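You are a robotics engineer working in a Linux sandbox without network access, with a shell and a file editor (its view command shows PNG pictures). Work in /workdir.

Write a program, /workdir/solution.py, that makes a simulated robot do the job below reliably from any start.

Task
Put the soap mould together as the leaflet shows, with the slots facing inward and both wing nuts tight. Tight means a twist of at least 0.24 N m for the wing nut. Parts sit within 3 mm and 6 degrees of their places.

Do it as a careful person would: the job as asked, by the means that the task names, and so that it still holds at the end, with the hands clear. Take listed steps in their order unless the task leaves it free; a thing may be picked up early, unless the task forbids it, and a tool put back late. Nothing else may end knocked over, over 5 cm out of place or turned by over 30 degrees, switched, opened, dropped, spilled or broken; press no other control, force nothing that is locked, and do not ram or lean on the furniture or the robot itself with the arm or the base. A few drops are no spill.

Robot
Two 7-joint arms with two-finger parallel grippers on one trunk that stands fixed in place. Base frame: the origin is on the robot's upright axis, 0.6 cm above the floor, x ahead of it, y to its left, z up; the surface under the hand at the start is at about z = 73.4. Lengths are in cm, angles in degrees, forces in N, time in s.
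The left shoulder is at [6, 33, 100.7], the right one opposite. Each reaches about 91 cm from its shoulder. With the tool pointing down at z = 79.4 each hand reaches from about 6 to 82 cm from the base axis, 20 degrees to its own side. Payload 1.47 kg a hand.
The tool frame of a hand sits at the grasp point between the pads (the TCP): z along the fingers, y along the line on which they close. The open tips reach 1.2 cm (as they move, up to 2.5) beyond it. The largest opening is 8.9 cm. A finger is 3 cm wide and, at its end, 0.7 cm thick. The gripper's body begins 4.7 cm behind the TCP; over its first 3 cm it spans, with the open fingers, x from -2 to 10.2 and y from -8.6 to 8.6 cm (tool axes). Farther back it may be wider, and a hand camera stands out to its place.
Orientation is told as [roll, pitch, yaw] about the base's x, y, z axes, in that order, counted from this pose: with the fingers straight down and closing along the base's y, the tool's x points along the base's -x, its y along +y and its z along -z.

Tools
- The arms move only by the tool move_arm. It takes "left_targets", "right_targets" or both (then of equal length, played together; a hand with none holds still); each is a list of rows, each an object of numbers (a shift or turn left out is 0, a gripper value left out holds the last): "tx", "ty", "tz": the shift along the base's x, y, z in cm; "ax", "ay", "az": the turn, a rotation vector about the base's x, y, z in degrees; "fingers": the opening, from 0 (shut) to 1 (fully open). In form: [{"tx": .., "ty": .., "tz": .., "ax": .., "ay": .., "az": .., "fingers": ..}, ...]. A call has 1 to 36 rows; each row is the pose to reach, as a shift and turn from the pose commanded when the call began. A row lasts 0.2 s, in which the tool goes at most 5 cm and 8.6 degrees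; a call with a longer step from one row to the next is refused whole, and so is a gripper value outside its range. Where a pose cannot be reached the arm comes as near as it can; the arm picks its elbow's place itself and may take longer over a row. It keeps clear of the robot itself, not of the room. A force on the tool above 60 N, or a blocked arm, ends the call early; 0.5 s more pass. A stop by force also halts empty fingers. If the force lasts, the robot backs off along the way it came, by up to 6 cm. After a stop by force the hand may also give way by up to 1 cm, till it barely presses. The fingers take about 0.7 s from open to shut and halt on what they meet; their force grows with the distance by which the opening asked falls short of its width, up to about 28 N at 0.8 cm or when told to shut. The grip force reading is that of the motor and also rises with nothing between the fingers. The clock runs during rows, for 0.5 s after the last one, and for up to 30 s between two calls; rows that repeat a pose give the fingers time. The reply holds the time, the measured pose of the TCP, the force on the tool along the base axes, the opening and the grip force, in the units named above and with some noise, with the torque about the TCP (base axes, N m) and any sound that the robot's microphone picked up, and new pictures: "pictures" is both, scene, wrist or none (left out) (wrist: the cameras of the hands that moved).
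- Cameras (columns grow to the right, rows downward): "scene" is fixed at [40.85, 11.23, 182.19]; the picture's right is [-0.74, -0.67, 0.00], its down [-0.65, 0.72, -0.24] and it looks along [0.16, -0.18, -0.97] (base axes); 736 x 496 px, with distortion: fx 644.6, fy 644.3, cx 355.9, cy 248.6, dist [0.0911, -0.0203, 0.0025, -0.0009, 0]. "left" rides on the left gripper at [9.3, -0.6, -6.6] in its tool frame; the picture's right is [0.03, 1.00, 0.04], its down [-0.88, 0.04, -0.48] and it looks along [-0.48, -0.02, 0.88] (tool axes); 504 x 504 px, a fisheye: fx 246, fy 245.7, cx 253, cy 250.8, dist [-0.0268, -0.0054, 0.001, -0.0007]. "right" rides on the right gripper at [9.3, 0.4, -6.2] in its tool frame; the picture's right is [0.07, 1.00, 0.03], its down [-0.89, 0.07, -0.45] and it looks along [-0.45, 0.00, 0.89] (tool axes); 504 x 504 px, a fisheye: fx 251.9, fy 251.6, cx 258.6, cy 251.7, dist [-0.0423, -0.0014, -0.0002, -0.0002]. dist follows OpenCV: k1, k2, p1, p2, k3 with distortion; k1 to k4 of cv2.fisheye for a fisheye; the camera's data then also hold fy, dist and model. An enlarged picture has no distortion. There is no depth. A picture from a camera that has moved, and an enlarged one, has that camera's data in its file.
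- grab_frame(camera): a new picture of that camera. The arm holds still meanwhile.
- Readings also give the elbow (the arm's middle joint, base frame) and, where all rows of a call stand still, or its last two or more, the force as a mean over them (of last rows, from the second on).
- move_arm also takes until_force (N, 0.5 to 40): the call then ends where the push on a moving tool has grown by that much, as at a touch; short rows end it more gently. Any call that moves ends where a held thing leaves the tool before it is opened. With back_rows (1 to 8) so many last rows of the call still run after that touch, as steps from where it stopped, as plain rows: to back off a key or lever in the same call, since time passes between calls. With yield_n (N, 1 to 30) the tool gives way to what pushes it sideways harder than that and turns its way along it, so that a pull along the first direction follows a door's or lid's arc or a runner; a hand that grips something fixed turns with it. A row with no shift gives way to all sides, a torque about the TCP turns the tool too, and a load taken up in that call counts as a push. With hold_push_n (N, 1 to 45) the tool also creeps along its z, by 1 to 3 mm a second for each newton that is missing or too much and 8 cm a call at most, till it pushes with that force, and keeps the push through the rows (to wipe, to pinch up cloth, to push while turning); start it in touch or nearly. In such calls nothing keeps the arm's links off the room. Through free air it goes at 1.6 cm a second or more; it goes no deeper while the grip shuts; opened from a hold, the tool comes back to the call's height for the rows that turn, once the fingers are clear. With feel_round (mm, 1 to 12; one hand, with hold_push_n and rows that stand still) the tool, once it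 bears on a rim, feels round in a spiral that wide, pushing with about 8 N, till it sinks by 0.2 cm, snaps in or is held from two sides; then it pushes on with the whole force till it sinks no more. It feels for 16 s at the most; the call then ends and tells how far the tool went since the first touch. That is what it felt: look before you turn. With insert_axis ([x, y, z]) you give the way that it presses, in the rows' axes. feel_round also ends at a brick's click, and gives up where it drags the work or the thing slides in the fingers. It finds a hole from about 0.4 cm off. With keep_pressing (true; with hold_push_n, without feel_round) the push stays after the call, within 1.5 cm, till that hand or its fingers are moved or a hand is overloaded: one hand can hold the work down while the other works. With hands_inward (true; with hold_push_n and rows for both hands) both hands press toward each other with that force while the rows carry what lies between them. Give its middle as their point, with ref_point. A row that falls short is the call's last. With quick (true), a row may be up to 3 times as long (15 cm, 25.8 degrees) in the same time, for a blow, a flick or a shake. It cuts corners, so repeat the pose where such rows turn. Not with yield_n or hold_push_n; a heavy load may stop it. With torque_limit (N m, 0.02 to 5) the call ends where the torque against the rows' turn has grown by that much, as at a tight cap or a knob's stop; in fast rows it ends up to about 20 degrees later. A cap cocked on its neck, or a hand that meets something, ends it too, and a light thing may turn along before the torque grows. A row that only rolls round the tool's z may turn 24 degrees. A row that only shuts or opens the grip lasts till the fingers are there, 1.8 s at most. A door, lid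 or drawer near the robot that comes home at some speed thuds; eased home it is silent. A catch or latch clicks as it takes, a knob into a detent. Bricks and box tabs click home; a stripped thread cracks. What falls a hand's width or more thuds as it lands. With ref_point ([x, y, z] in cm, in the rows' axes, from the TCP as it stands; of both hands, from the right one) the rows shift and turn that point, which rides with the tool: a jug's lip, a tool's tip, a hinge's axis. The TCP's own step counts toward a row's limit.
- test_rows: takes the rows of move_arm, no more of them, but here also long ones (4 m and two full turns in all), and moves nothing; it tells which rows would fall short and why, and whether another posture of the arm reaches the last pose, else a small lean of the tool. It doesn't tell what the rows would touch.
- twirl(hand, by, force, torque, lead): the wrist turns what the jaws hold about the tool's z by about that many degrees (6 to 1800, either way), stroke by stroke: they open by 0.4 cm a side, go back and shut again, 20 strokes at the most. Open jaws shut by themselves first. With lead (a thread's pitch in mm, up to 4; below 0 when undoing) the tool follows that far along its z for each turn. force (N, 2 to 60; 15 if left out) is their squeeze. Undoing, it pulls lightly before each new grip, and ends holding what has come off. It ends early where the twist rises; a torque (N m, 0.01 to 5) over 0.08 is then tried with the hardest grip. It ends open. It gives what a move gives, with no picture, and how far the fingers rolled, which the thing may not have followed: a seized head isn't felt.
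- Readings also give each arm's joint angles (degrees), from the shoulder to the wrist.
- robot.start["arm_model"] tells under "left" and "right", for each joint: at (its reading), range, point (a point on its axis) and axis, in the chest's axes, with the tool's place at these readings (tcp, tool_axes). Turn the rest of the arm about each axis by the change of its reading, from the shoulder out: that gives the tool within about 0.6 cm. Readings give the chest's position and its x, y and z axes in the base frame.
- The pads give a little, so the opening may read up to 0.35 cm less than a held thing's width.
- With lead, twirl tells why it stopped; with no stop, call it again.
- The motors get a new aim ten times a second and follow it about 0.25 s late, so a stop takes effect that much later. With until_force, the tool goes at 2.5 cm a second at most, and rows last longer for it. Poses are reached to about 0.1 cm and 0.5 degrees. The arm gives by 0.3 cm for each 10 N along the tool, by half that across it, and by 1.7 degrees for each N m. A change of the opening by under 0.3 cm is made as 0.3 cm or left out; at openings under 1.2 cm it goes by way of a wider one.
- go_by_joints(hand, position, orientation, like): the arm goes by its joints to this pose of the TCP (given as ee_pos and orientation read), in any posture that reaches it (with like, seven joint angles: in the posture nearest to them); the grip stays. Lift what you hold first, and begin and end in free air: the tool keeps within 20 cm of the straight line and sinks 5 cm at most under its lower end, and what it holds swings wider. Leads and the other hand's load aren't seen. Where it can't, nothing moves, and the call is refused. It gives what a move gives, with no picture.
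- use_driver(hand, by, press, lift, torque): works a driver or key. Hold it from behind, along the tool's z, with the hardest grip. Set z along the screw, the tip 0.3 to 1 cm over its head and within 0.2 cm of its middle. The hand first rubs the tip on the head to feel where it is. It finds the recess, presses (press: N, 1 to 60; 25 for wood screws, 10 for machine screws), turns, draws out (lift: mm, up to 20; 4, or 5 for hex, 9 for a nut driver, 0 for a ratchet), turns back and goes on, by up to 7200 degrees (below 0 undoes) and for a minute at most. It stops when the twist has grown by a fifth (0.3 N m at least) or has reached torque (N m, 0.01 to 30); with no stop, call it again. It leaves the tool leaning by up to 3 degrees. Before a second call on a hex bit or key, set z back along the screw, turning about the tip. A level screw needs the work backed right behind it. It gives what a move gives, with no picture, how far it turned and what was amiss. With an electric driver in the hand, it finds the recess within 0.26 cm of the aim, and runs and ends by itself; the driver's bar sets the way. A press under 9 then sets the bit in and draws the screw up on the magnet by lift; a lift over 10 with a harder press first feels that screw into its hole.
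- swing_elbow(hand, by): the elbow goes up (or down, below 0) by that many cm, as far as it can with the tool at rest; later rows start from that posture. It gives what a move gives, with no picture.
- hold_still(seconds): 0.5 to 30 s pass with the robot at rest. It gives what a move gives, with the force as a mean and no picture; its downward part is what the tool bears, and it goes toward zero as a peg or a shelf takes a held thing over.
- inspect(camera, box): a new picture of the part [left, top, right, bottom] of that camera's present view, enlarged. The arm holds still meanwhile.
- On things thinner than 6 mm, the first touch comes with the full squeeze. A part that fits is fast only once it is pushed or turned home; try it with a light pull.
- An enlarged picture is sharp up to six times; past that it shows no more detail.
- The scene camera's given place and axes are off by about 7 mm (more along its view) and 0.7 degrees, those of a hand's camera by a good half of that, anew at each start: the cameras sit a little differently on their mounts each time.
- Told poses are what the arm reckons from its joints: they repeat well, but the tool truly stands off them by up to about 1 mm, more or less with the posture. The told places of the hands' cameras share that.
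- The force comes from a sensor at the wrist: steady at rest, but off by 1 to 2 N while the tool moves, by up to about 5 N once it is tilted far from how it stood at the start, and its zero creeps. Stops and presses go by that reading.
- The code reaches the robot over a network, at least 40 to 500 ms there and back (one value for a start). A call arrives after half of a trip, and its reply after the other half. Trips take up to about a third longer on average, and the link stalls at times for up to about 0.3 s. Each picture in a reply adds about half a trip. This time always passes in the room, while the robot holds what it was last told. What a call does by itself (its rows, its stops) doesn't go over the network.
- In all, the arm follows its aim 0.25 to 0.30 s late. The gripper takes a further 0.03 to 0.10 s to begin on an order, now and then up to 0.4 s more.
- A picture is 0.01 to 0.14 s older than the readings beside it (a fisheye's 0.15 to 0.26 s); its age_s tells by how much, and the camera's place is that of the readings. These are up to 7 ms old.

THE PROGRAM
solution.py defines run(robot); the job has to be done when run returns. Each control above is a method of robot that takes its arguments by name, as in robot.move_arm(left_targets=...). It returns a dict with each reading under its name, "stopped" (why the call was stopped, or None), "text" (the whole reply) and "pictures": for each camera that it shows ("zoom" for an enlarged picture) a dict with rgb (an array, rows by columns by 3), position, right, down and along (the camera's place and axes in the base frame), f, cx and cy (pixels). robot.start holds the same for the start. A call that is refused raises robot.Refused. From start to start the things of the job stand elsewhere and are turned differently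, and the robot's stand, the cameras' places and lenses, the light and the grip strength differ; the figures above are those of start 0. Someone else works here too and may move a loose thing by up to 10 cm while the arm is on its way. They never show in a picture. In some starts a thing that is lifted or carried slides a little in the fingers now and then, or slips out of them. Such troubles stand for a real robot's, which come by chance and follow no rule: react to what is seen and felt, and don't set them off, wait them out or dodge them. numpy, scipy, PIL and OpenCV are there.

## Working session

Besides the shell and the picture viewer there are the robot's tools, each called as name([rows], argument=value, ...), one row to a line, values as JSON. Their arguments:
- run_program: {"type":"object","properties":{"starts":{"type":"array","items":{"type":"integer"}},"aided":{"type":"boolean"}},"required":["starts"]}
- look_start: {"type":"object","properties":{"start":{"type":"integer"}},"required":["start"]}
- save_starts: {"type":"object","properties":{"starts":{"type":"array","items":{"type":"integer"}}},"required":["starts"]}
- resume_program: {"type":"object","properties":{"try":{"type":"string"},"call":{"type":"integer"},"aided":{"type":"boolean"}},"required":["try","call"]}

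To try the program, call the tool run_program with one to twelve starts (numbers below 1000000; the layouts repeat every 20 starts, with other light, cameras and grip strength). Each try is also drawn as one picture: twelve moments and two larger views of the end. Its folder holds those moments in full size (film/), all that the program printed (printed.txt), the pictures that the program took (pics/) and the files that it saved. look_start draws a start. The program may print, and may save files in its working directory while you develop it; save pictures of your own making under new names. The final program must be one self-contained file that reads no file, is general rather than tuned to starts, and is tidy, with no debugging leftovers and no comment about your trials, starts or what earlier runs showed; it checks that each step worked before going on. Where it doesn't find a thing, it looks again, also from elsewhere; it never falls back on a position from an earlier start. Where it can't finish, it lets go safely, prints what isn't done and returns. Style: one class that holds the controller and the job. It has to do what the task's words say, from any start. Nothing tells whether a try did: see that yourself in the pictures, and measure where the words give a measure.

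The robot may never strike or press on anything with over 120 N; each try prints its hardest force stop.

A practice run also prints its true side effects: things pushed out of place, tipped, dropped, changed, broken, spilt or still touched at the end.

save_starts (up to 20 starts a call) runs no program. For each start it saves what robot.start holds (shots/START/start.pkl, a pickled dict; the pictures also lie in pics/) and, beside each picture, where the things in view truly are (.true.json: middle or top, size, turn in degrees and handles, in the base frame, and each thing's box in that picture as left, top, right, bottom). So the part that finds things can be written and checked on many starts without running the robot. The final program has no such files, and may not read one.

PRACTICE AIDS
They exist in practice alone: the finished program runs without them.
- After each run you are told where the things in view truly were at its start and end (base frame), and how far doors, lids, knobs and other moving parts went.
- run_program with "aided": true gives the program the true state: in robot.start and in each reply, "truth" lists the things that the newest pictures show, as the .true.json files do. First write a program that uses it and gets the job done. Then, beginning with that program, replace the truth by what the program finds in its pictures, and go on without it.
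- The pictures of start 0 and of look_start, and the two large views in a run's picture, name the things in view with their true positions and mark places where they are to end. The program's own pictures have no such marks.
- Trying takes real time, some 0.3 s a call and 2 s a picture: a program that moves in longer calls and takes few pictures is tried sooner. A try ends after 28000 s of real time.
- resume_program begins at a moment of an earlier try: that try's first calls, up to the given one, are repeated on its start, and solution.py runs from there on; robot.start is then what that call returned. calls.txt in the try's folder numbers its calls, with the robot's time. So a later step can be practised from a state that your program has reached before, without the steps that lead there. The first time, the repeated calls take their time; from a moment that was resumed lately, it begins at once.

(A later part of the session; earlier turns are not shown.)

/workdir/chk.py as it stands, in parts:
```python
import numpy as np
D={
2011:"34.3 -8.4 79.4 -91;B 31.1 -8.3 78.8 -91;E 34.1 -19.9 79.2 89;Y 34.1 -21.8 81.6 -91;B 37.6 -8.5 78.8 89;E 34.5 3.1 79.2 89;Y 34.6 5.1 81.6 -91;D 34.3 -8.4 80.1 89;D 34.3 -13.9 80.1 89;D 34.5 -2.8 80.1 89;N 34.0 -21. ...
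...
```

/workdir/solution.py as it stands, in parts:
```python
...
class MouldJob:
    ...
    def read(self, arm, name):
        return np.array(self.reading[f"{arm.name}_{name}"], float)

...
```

View /workdir/v/end035.png

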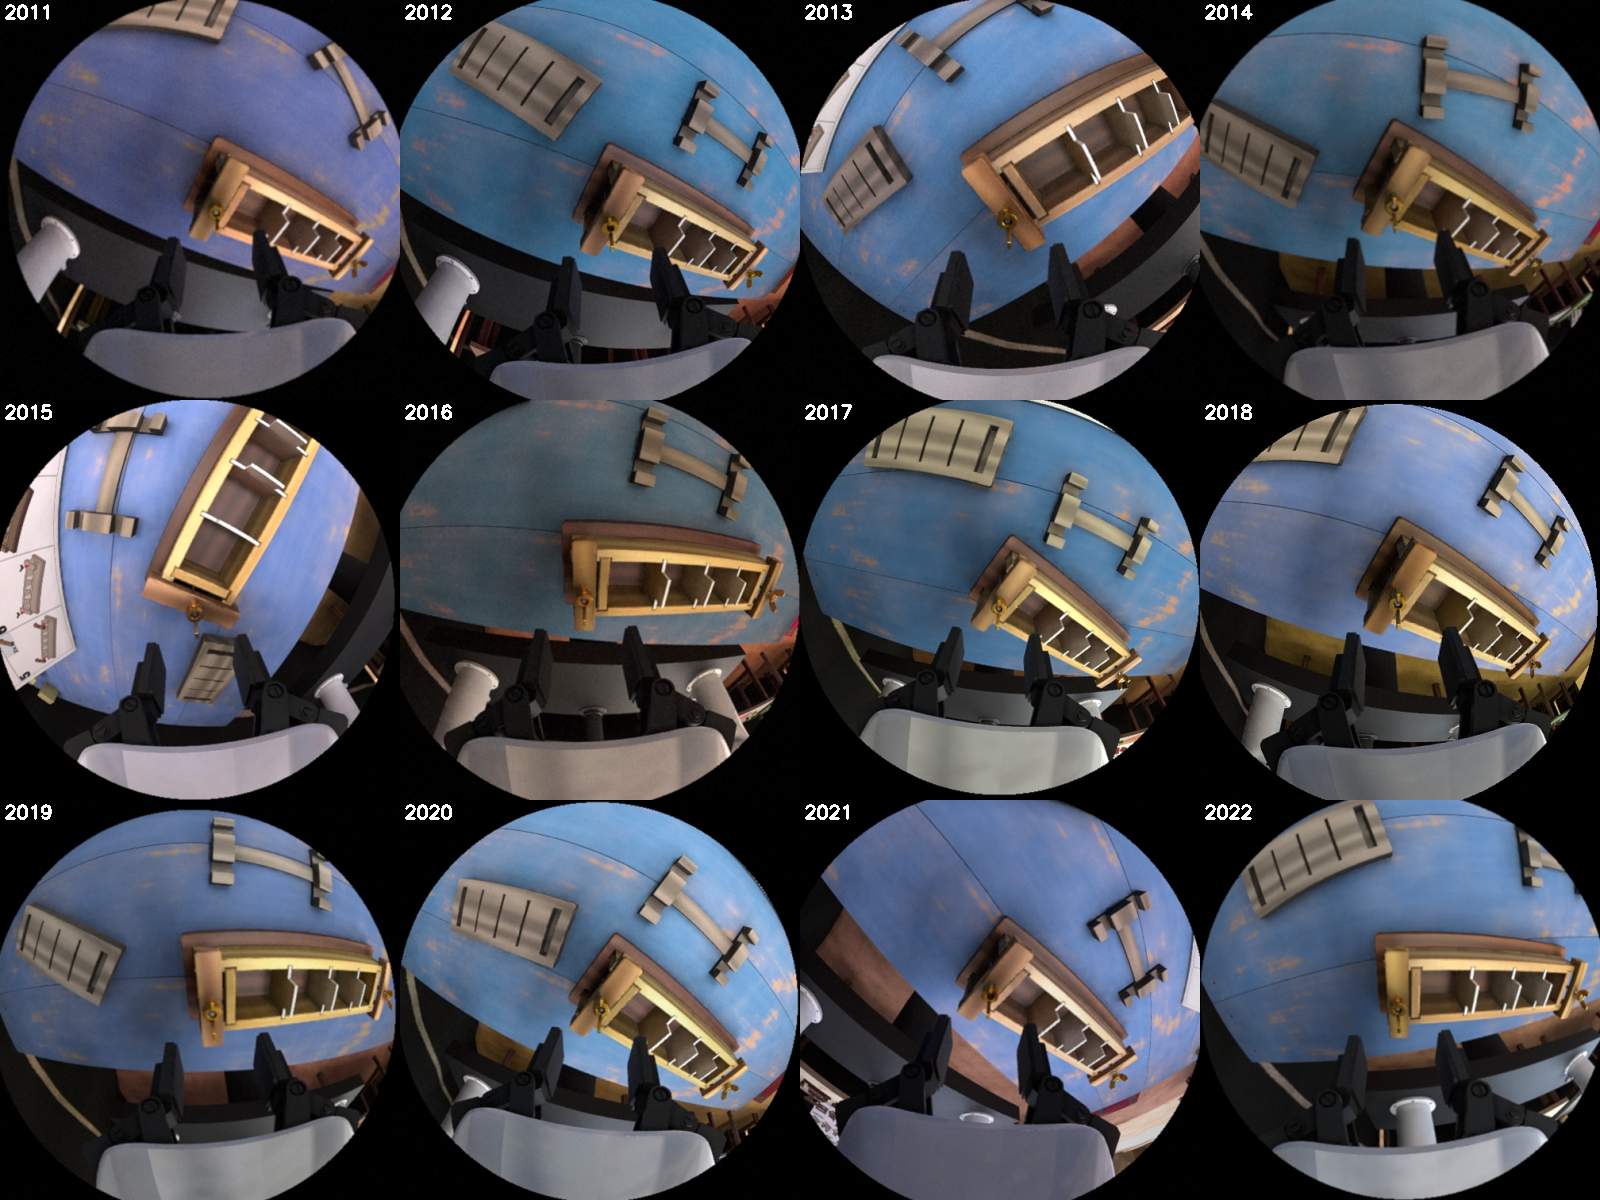

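run_program(starts=[7003,7004,7005,7006,7007,7008,7009,7010])

```text
start 7003: the program ran to its end; ended at 1317 s after 632 calls; force stops 0; side effects: none; picture: runs/036_start7003/film.png
truly, at the start (base frame, cm): mould base middle [51.3, 7.2, 78.1], turned 105.0 degrees; slotted board middle [66.0, -2.1, 77.0], turned -105.0 degrees; end board middle [71.1, 34.3, 76.3], turned 92.0 degrees; wooden yoke middle [59.7, -24.1, 74.4], turned 48.0 degrees; slotted board middle [71.3, -3.5, 77.0], turned -105.0 degrees; end board middle [71.8, 18.4, 76.3], turned 92.0 degrees; wooden yoke middle [43.6, -33.3, 74.4], turned -86.0 degrees; white divider middle [71.3, 30.3, 77.2], turned 92.0 degrees; white divider middle [71.5, 26.3, 77.2], turned 92.0 degrees; white divider middle [71.6, 22.4, 77.2], turned 92.0 degrees; wing nut middle [71.9, -28.0, 74.0], turned -146.0 degrees; wing nut middle [48.0, -26.9, 74.0], turned -31.0 degrees
truly, at the end (base frame, cm): mould base middle [51.4, 7.4, 78.1], turned 104.0 degrees; slotted board middle [48.2, 6.6, 77.5], turned -76.0 degrees; end board middle [54.2, -4.1, 77.9], turned 104.0 degrees; wooden yoke middle [48.1, 20.8, 80.4], turned 104.0 degrees; slotted board middle [54.7, 8.2, 77.5], turned 104.0 degrees; end board middle [48.5, 18.9, 77.9], turned 104.0 degrees; wooden yoke middle [54.8, -6.0, 80.4], turned -77.0 degrees; white divider middle [51.4, 7.4, 78.8], turned 104.0 degrees; white divider middle [52.8, 1.9, 78.8], turned 103.0 degrees; white divider middle [50.1, 13.0, 78.8], turned 104.0 degrees; wing nut middle [48.1, 20.9, 82.6], turned 38.0 degrees; wing nut middle [54.7, -6.1, 82.6], turned 166.0 degrees
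The mould is put together and both wing nuts are tight.

start 7004: the program ran to its end; ended at 1247 s after 633 calls; force stops 0; side effects: none; picture: runs/036_start7004/film.png
truly, at the start (base frame, cm): mould base middle [43.9, -3.3, 79.4], turned -100.0 degrees; slotted board middle [53.9, -4.8, 78.3], turned -95.0 degrees; end board middle [57.1, 35.4, 77.6], turned 75.0 degrees; wooden yoke middle [47.4, -28.7, 75.8], turned 99.0 degrees; slotted board middle [59.4, -5.3, 78.3], turned -95.0 degrees; end board middle [53.0, 20.3, 77.6], turned 75.0 degrees; wooden yoke middle [29.4, -20.2, 75.8], turned 100.0 degrees; white divider middle [56.1, 31.6, 78.5], turned -106.0 degrees; white divider middle [55.0, 27.9, 78.5], turned 75.0 degrees; white divider middle [54.0, 24.1, 78.5], turned 75.0 degrees; wing nut middle [28.1, -34.6, 75.4], turned 70.0 degrees; wing nut middle [61.5, -31.7, 75.4], turned 171.0 degrees; divider rack middle [55.0, 27.9, 75.8], turned -105.0 degrees; board rack middle [56.6, -5.1, 75.8], turned -95.0 degrees; leaflet middle [77.5, 4.6, 88.3], turned -85.0 degrees
truly, at the end (base frame, cm): mould base middle [44.0, -3.2, 79.4], turned -100.0 degrees; slotted board middle [40.8, -2.7, 78.8], turned -100.0 degrees; end board middle [46.0, 8.3, 79.2], turned 80.0 degrees; wooden yoke middle [46.5, 10.3, 81.6], turned 80.0 degrees; slotted board middle [47.3, -3.8, 78.8], turned 80.0 degrees; end board middle [42.0, -14.8, 79.2], turned 80.0 degrees; wooden yoke middle [41.7, -16.7, 81.6], turned 80.0 degrees; white divider middle [45.0, 2.3, 80.1], turned -100.0 degrees; white divider middle [43.0, -8.9, 80.1], turned 80.0 degrees; white divider middle [44.0, -3.3, 80.1], turned 80.0 degrees; wing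 nut middle [41.6, -16.8, 83.9], turned 43.0 degrees; wing nut middle [46.4, 10.3, 83.9], turned -134.0 degrees; divider rack middle [55.0, 27.8, 75.8], turned -105.0 degrees
The mould is put together and both wing nuts are tight.

start 7005: the program ran to its end; ended at 1301 s after 628 calls; force stops 0; side effects: none; picture: runs/036_start7005/film.png
truly, at the start (base frame, cm): mould base middle [46.7, 5.4, 78.7], turned -70.0 degrees; slotted board middle [64.3, 10.6, 77.5], turned -83.0 degrees; end board middle [50.8, 43.5, 76.9], turned 90.0 degrees; wooden yoke middle [46.4, -24.1, 75.0], turned -90.0 degrees; slotted board middle [69.7, 11.3, 77.5], turned -83.0 degrees; end board middle [50.7, 27.6, 76.9], turned 90.0 degrees; wooden yoke middle [64.6, -19.9, 75.0], turned 172.0 degrees; white divider middle [50.8, 39.5, 77.8], turned 90.0 degrees; white divider middle [50.8, 35.6, 77.8], turned 90.0 degrees; white divider middle [50.8, 31.6, 77.8], turned 90.0 degrees; wing nut middle [44.4, -31.3, 74.6], turned 44.0 degrees; wing nut middle [61.6, -9.4, 74.6], turned 25.0 degrees; divider rack middle [50.8, 35.6, 75.0], turned -90.0 degrees
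truly, at the end (base frame, cm): mould base middle [46.8, 5.1, 78.7], turned -70.0 degrees; slotted board middle [43.7, 3.9, 78.0], turned -70.0 degrees; end board middle [42.6, 16.2, 78.5], turned 110.0 degrees; wooden yoke middle [51.6, -7.8, 80.9], turned -70.0 degrees; slotted board middle [49.9, 6.3, 78.0], turned 110.0 degrees; end board middle [50.9, -6.0, 78.5], turned 110.0 degrees; wooden yoke middle [42.0, 18.1, 80.9], turned 111.0 degrees; white divider middle [44.8, 10.5, 79.4], turned 110.0 degrees; white divider middle [48.9, -0.3, 79.4], turned 111.0 degrees; white divider middle [46.8, 5.1, 79.4], turned 110.0 degrees; wing nut middle [51.6, -7.8, 83.2], turned -144.0 degrees; wing nut middle [42.0, 18.1, 83.2], turned -180.0 degrees; divider rack middle [50.8, 35.6, 75.0], turned -90.0 degrees
The mould is put together and both wing nuts are tight.

start 7006: the program ran to its end; ended at 1181 s after 628 calls; force stops 0; side effects: none; picture: runs/036_start7006/film.png
truly, at the start (base frame, cm): mould base middle [46.7, -4.5, 79.0], turned -93.0 degrees; slotted board middle [62.9, -4.9, 77.9], turned -84.0 degrees; end board middle [62.5, 30.3, 77.3], turned 99.0 degrees; wooden yoke middle [47.7, -31.4, 75.5], turned 153.0 degrees; slotted board middle [68.1, -2.9, 77.9], turned -84.0 degrees; end board middle [64.8, 15.5, 77.3], turned 99.0 degrees; wooden yoke middle [56.5, -27.4, 75.5], turned 32.0 degrees; white divider middle [63.1, 26.6, 78.1], turned 99.0 degrees; white divider middle [63.6, 22.9, 78.1], turned 99.0 degrees; white divider middle [64.2, 19.2, 78.1], turned 99.0 degrees; wing nut middle [74.6, -24.8, 75.1], turned -16.0 degrees; wing nut middle [40.2, -38.0, 75.1], turned -48.0 degrees; divider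 rack middle [63.6, 22.9, 75.5], turned -81.0 degrees; board rack middle [65.5, -4.6, 75.5], turned -84.0 degrees
truly, at the end (base frame, cm): mould base middle [46.8, -4.5, 79.0], turned -94.0 degrees; slotted board middle [43.7, -4.4, 78.3], turned -94.0 degrees; end board middle [47.6, 6.6, 78.8], turned 86.0 degrees; wooden yoke middle [46.0, -17.6, 81.1], turned 86.0 degrees; slotted board middle [50.0, -4.8, 78.3], turned 86.0 degrees; end board middle [46.0, -15.7, 78.8], turned 86.0 degrees; wooden yoke middle [47.8, 8.5, 81.1], turned 86.0 degrees; white divider middle [46.9, -4.6, 79.6], turned 86.0 degrees; white divider middle [46.5, -10.0, 79.6], turned 86.0 degrees; white divider middle [47.3, 0.8, 79.6], turned 86.0 degrees; wing nut middle [47.8, 8.5, 83.2], turned -158.0 degrees; wing nut middle [45.9, -17.6, 83.2], turned 175.0 degrees
board: it slipped out of the fingers
The mould is put together and both wing nuts are tight.

start 7007: the program ran to its end; ended at 1121 s after 606 calls; force stops 0; side effects: none; picture: runs/036_start7007/film.png
truly, at the start (base frame, cm): mould base middle [40.7, -9.5, 78.8], turned -92.0 degrees; slotted board middle [55.3, 0.7, 77.7], turned -85.0 degrees; end board middle [43.2, 28.3, 77.0], turned 88.0 degrees; wooden yoke middle [46.3, -53.8, 75.2], turned 77.0 degrees; slotted board middle [60.7, 1.1, 77.7], turned -85.0 degrees; end board middle [42.7, 12.8, 77.0], turned 88.0 degrees; wooden yoke middle [62.1, -33.5, 75.2], turned 6.0 degrees; white divider middle [43.1, 24.4, 77.9], turned 88.0 degrees; white divider middle [42.9, 20.5, 77.9], turned 88.0 degrees; white divider middle [42.8, 16.7, 77.9], turned 88.0 degrees; wing nut middle [29.8, -33.2, 74.8], turned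 -163.0 degrees; wing nut middle [58.4, -49.2, 74.8], turned -7.0 degrees; board rack middle [58.0, 0.9, 75.2], turned -85.0 degrees; divider rack middle [42.9, 20.5, 75.2], turned -92.0 degrees
truly, at the end (base frame, cm): mould base middle [40.9, -9.3, 78.8], turned -92.0 degrees; slotted board middle [37.7, -9.2, 78.2], turned -92.0 degrees; end board middle [40.5, -20.9, 78.6], turned 88.0 degrees; wooden yoke middle [40.5, -22.8, 81.0], turned 88.0 degrees; slotted board middle [44.2, -9.5, 78.2], turned 88.0 degrees; end board middle [41.4, 2.3, 78.6], turned 87.0 degrees; wooden yoke middle [41.5, 4.2, 81.0], turned 88.0 degrees; white divider middle [41.2, -3.7, 79.5], turned 87.0 degrees; white divider middle [40.7, -15.0, 79.5], turned 87.0 degrees; white divider middle [41.0, -9.4, 79.5], turned 87.0 degrees; wing nut middle [41.5, 4.2, 83.2], turned 166.0 degrees; wing nut middle [40.4, -22.8, 83.2], turned -44.0 degrees; divider rack middle [42.9, 20.5, 75.2], turned -91.0 degrees
The mould is put together and both wing nuts are tight.

start 7008: the program ran to its end; ended at 1204 s after 654 calls; force stops 0; side effects: none; picture: runs/036_start7008/film.png
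truly, at the start (base frame, cm): mould base middle [44.2, 3.6, 79.3], turned -74.0 degrees; slotted board middle [64.0, 0.0, 78.2], turned -91.0 degrees; end board middle [61.0, 40.7, 77.5], turned 89.0 degrees; wooden yoke middle [39.7, -26.3, 75.7], turned 175.0 degrees; slotted board middle [69.5, -0.1, 78.2], turned -91.0 degrees; end board middle [60.7, 25.0, 77.5], turned 89.0 degrees; wooden yoke middle [68.6, -25.7, 75.7], turned -101.0 degrees; white divider middle [60.9, 36.8, 78.4], turned 89.0 degrees; white divider middle [60.9, 32.9, 78.4], turned 89.0 degrees; white divider middle [60.8, 28.9, 78.4], turned 89.0 degrees; wing nut middle [53.3, -29.9, 75.3], turned 158.0 degrees; wing nut middle [71.8, -35.2, 75.3], turned -88.0 degrees; board rack middle [66.8, -0.1, 75.7], turned -91.0 degrees
truly, at the end (base frame, cm): mould base middle [44.4, 3.8, 79.3], turned -74.0 degrees; slotted board middle [41.3, 2.8, 78.7], turned -74.0 degrees; end board middle [41.3, 15.0, 79.1], turned 106.0 degrees; wooden yoke middle [48.2, -9.4, 81.6], turned 106.0 degrees; slotted board middle [47.7, 4.6, 78.7], turned 106.0 degrees; end board middle [47.6, -7.5, 79.1], turned 106.0 degrees; wooden yoke middle [40.7, 17.0, 81.6], turned -74.0 degrees; white divider middle [42.9, 9.2, 80.0], turned 106.0 degrees; white divider middle [46.1, -1.7, 80.0], turned 106.0 degrees; white divider middle [44.5, 3.7, 80.0], turned 106.0 degrees; wing nut middle [48.2, -9.5, 83.8], turned 152.0 degrees; wing nut middle [40.7, 17.0, 83.8], turned -35.0 degrees; divider rack middle [60.9, 32.9, 75.7], turned -91.0 degrees
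The mould is put together and both wing nuts are tight.

start 7009: the program ran to its end; ended at 1161 s after 620 calls; force stops 0; side effects: none; picture: runs/036_start7009/film.png
truly, at the start (base frame, cm): mould base middle [41.1, 7.5, 78.7], turned -84.0 degrees; slotted board middle [54.2, -0.1, 77.5], turned -87.0 degrees; end board middle [56.9, 40.4, 76.9], turned 89.0 degrees; wooden yoke middle [35.9, -16.0, 75.0], turned -68.0 degrees; slotted board middle [59.7, 1.1, 77.5], turned -88.0 degrees; end board middle [56.6, 24.5, 76.9], turned 89.0 degrees; wooden yoke middle [58.8, -33.1, 75.0], turned 168.0 degrees; white divider middle [56.8, 36.4, 77.8], turned 89.0 degrees; white divider middle [56.8, 32.4, 77.8], turned 89.0 degrees; white divider middle [56.7, 28.4, 77.8], turned 89.0 degrees; wing nut middle [46.6, -25.4, 74.6], turned 62.0 degrees; wing nut middle [52.9, -23.8, 74.6], turned -4.0 degrees; board rack middle [57.0, 0.0, 75.0], turned -87.0 degrees; leaflet middle [80.4, -9.7, 87.2], turned -99.0 degrees; divider rack middle [56.8, 32.4, 75.0], turned -91.0 degrees
truly, at the end (base frame, cm): mould base middle [41.1, 7.7, 78.7], turned -84.0 degrees; slotted board middle [37.8, 7.4, 78.0], turned -84.0 degrees; end board middle [39.8, 19.5, 78.5], turned 96.0 degrees; wooden yoke middle [42.6, -6.1, 80.9], turned -84.0 degrees; slotted board middle [44.4, 8.1, 78.0], turned 96.0 degrees; end board middle [42.3, -4.1, 78.5], turned 96.0 degrees; wooden yoke middle [39.7, 21.6, 80.9], turned 96.0 degrees; white divider middle [40.5, 13.5, 79.4], turned 96.0 degrees; white divider middle [41.7, 1.9, 79.4], turned 96.0 degrees; white divider middle [41.1, 7.7, 79.4], turned 96.0 degrees; wing nut middle [42.5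, -6.1, 83.2], turned -23.0 degrees; wing nut middle [39.6, 21.6, 83.2], turned -27.0 degrees; divider rack middle [56.8, 32.4, 75.0], turned -91.0 degrees
The mould is put together and both wing nuts are tight.

start 7010: the program ran to its end; ended at 1275 s after 640 calls; force stops 0; side effects: none; picture: runs/036_start7010/film.png
truly, at the start (base frame, cm): mould base middle [50.9, 14.9, 79.1], turned -68.0 degrees; slotted board middle [65.0, 18.5, 77.9], turned -75.0 degrees; end board middle [51.8, 54.7, 77.3], turned 102.0 degrees; wooden yoke middle [74.6, -3.7, 75.4], turned 69.0 degrees; slotted board middle [70.2, 20.7, 77.9], turned -74.0 degrees; end board middle [55.0, 39.2, 77.3], turned 102.0 degrees; wooden yoke middle [69.7, -11.4, 75.4], turned -119.0 degrees; white divider middle [52.6, 50.9, 78.2], turned 101.0 degrees; white divider middle [53.4, 47.0, 78.2], turned 102.0 degrees; white divider middle [54.2, 43.1, 78.2], turned 102.0 degrees; wing nut middle [58.2, -5.0, 75.0], turned 177.0 degrees; wing nut middle [53.4, -23.6, 75.0], turned -38.0 degrees; divider rack middle [53.4, 47.0, 75.4], turned -78.0 degrees; board rack middle [67.5, 20.0, 75.4], turned -74.0 degrees
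truly, at the end (base frame, cm): mould base middle [51.1, 14.6, 79.1], turned -69.0 degrees; slotted board middle [48.0, 13.4, 78.4], turned -69.0 degrees; end board middle [55.4, 3.6, 78.9], turned 111.0 degrees; wooden yoke middle [46.2, 27.6, 81.3], turned 112.0 degrees; slotted board middle [54.2, 15.8, 78.4], turned 111.0 degrees; end board middle [46.9, 25.7, 78.9], turned 111.0 degrees; wooden yoke middle [56.2, 1.7, 81.3], turned -69.0 degrees; white divider middle [51.1, 14.6, 79.8], turned 111.0 degrees; white divider middle [53.2, 9.3, 79.8], turned 111.0 degrees; white divider middle [49.1, 20.0, 79.8], turned 111.0 degrees; wing nut middle [46.1, 27.6, 83.6], turned 47.0 degrees; wing nut middle [56.1, 1.7, 83.6], turned 110.0 degrees; divider rack middle [53.4, 47.0, 75.4], turned -78.0 degrees
divider: it slipped out of the fingers
The mould is put together and both wing nuts are tight.
```

```bash
cd /workdir && python3 - <<'E'
s=open('chk.py').read()
new='''D={
7003:"51.4 7.4 78.1 104;B 48.2 6.6 77.5 -76;E 54.2 -4.1 77.9 104;Y 48.1 20.8 80.4 104;B 54.7 8.2 77.5 104;E 48.5 18.9 77.9 104;Y 54.8 -6.0 80.4 -77;D 51.4 7.4 78.8 104;D 52.8 1.9 78.8 103;D 50.1 13.0 78.8 104;N 48.1 20.9 82.6 0;N 54.7 -6.1 82.6 0",
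7004:"44.0 -3.2 79.4 -100;B 40.8 -2.7 78.8 -100;E 46.0 8.3 79.2 80;Y 46.5 10.3 81.6 80;B 47.3 -3.8 78.8 80;E 42.0 -14.8 79.2 80;Y 41.7 -16.7 81.6 80;D 45.0 2.3 80.1 -100;D 43.0 -8.9 80.1 80;D 44.0 -3.3 80.1 80;N 41.6 -16.8 83.9 0;N 46.4 10.3 83.9 0",
7005:"46.8 5.1 78.7 -70;B 43.7 3.9 78.0 -70;E 42.6 16.2 78.5 110;Y 51.6 -7.8 80.9 -70;B 49.9 6.3 78.0 110;E 50.9 -6.0 78.5 110;Y 42.0 18.1 80.9 111;D 44.8 10.5 79.4 110;D 48.9 -0.3 79.4 111;D 46.8 5.1 79.4 110;N 51.6 -7.8 83.2 0;N 42.0 18.1 83.2 0",
7006:"46.8 -4.5 79.0 -94;B 43.7 -4.4 78.3 -94;E 47.6 6.6 78.8 86;Y 46.0 -17.6 81.1 86;B 50.0 -4.8 78.3 86;E 46.0 -15.7 78.8 86;Y 47.8 8.5 81.1 86;D 46.9 -4.6 79.6 86;D 46.5 -10.0 79.6 86;D 47.3 0.8 79.6 86;N 47.8 8.5 83.2 0;N 45.9 -17.6 83.2 0",
7007:"40.9 -9.3 78.8 -92;B 37.7 -9.2 78.2 -92;E 40.5 -20.9 78.6 88;Y 40.5 -22.8 81.0 88;B 44.2 -9.5 78.2 88;E 41.4 2.3 78.6 87;Y 41.5 4.2 81.0 88;D 41.2 -3.7 79.5 87;D 40.7 -15.0 79.5 87;D 41.0 -9.4 79.5 87;N 41.5 4.2 83.2 0;N 40.4 -22.8 83.2 0",
7008:"44.4 3.8 79.3 -74;B 41.3 2.8 78.7 -74;E 41.3 15.0 79.1 106;Y 48.2 -9.4 81.6 106;B 47.7 4.6 78.7 106;E 47.6 -7.5 79.1 106;Y 40.7 17.0 81.6 -74;D 42.9 9.2 80.0 106;D 46.1 -1.7 80.0 106;D 44.5 3.7 80.0 106;N 48.2 -9.5 83.8 0;N 40.7 17.0 83.8 0",
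7009:"41.1 7.7 78.7 -84;B 37.8 7.4 78.0 -84;E 39.8 19.5 78.5 96;Y 42.6 -6.1 80.9 -84;B 44.4 8.1 78.0 96;E 42.3 -4.1 78.5 96;Y 39.7 21.6 80.9 96;D 40.5 13.5 79.4 96;D 41.7 1.9 79.4 96;D 41.1 7.7 79.4 96;N 42.5 -6.1 83.2 0;N 39.6 21.6 83.2 0",
7010:"51.1 14.6 79.1 -69;B 48.0 13.4 78.4 -69;E 55.4 3.6 78.9 111;Y 46.2 27.6 81.3 112;B 54.2 15.8 78.4 111;E 46.9 25.7 78.9 111;Y 56.2 1.7 81.3 -69;D 51.1 14.6 79.8 111;D 53.2 9.3 79.8 111;D 49.1 20.0 79.8 111;N 46.1 27.6 83.6 0;N 56.1 1.7 83.6 0"}
'''
exec('import numpy as np\n'+new+s[s.index("S={"):])
import glob,cv2
ims=[]
for r in sorted(glob.glob('runs/036_*')):
    im=cv2.imread(sorted(glob.glob(r+'/film/*.png'))[-1]);im=cv2.resize(im,(480,324),interpolation=cv2.INTER_AREA);cv2.putText(im,r[-4:],(4,18),0,.6,(0,255,255),2);ims.append(im)
ims.append(0*ims[0])
cv2.imwrite('v/end036.png',np.vstack([np.hstack(ims[i:i+3]) for i in(0,3,6)]))
E
md5sum solution.py runs/036_start7010/solution.py; cat runs/03[56]_*/printed.txt | sort | uniq -c
```

```text
7003 size 0.996 worst offset 1.7 mm, turn 1.0
7004 size 0.986 worst offset 2.1 mm, turn 0.0
7005 size 0.990 worst offset 2.1 mm, turn 1.0
7006 size 0.938 worst offset 2.2 mm, turn 0.0
7007 size 0.969 worst offset 1.8 mm, turn 1.0
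7008 size 0.987 worst offset 2.1 mm, turn 0.0
7009 size 0.998 worst offset 2.1 mm, turn 0.0
7010 size 0.995 worst offset 2.3 mm, turn 1.0
87606692e99be8e786b5bc2f0baa4951  solution.py
87606692e99be8e786b5bc2f0baa4951  runs/036_start7010/solution.py
     20 The mould is put together and both wing nuts are tight.
      1 board: it slipped out of the fingers
      1 divider: it slipped out of the fingers
      1 end board: it slipped out of the fingers
      2 wing nut: it slipped out of the fingers
      1 yoke: it slipped out of the fingers
```

View /workdir/v/end036.png

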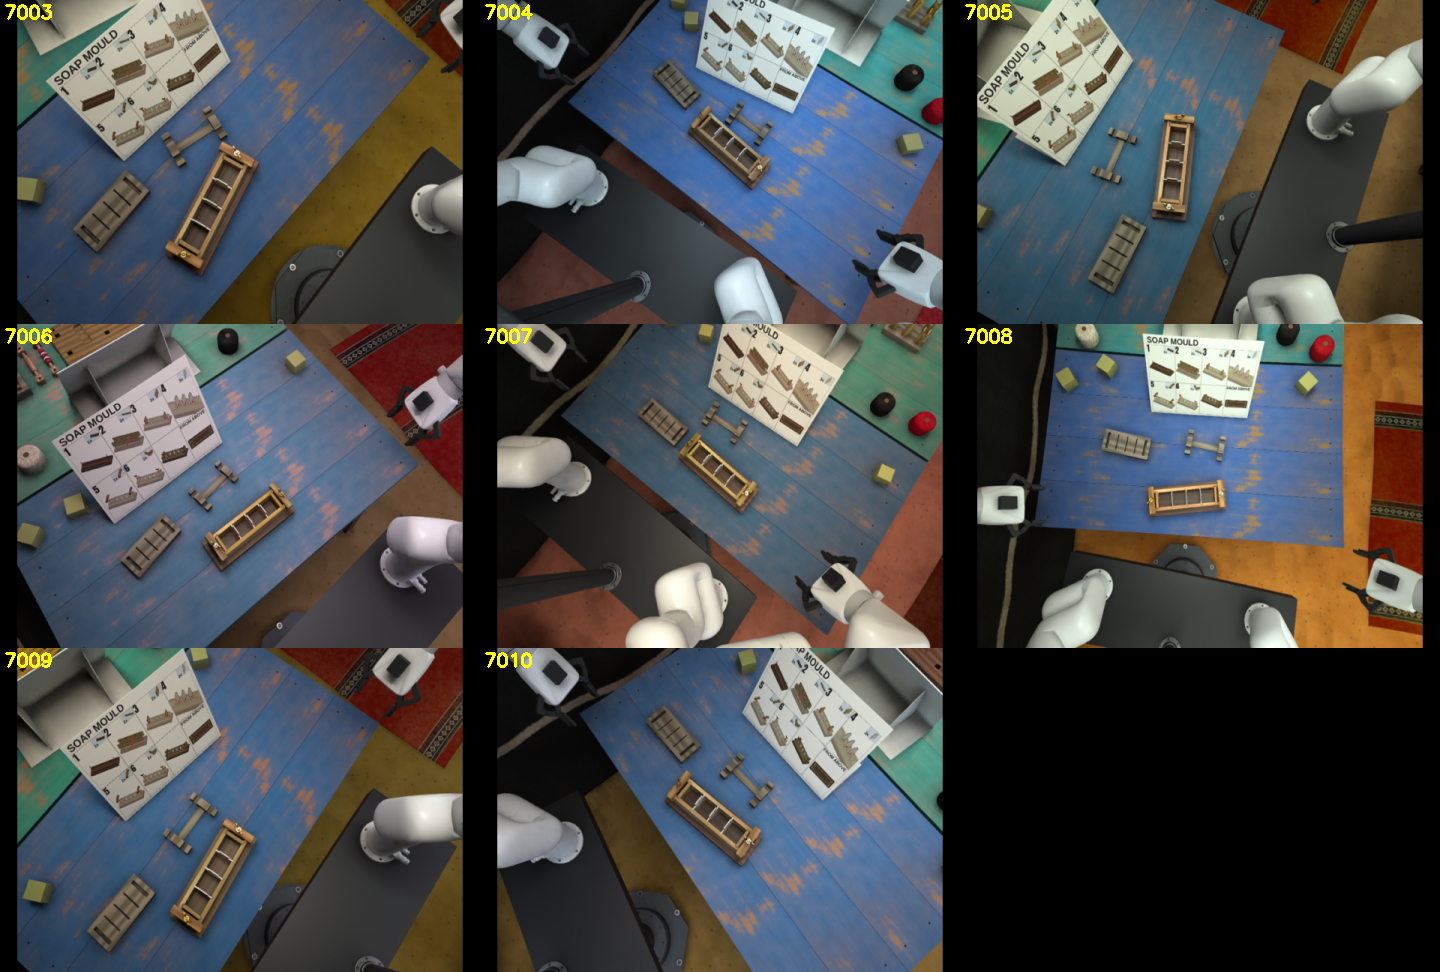

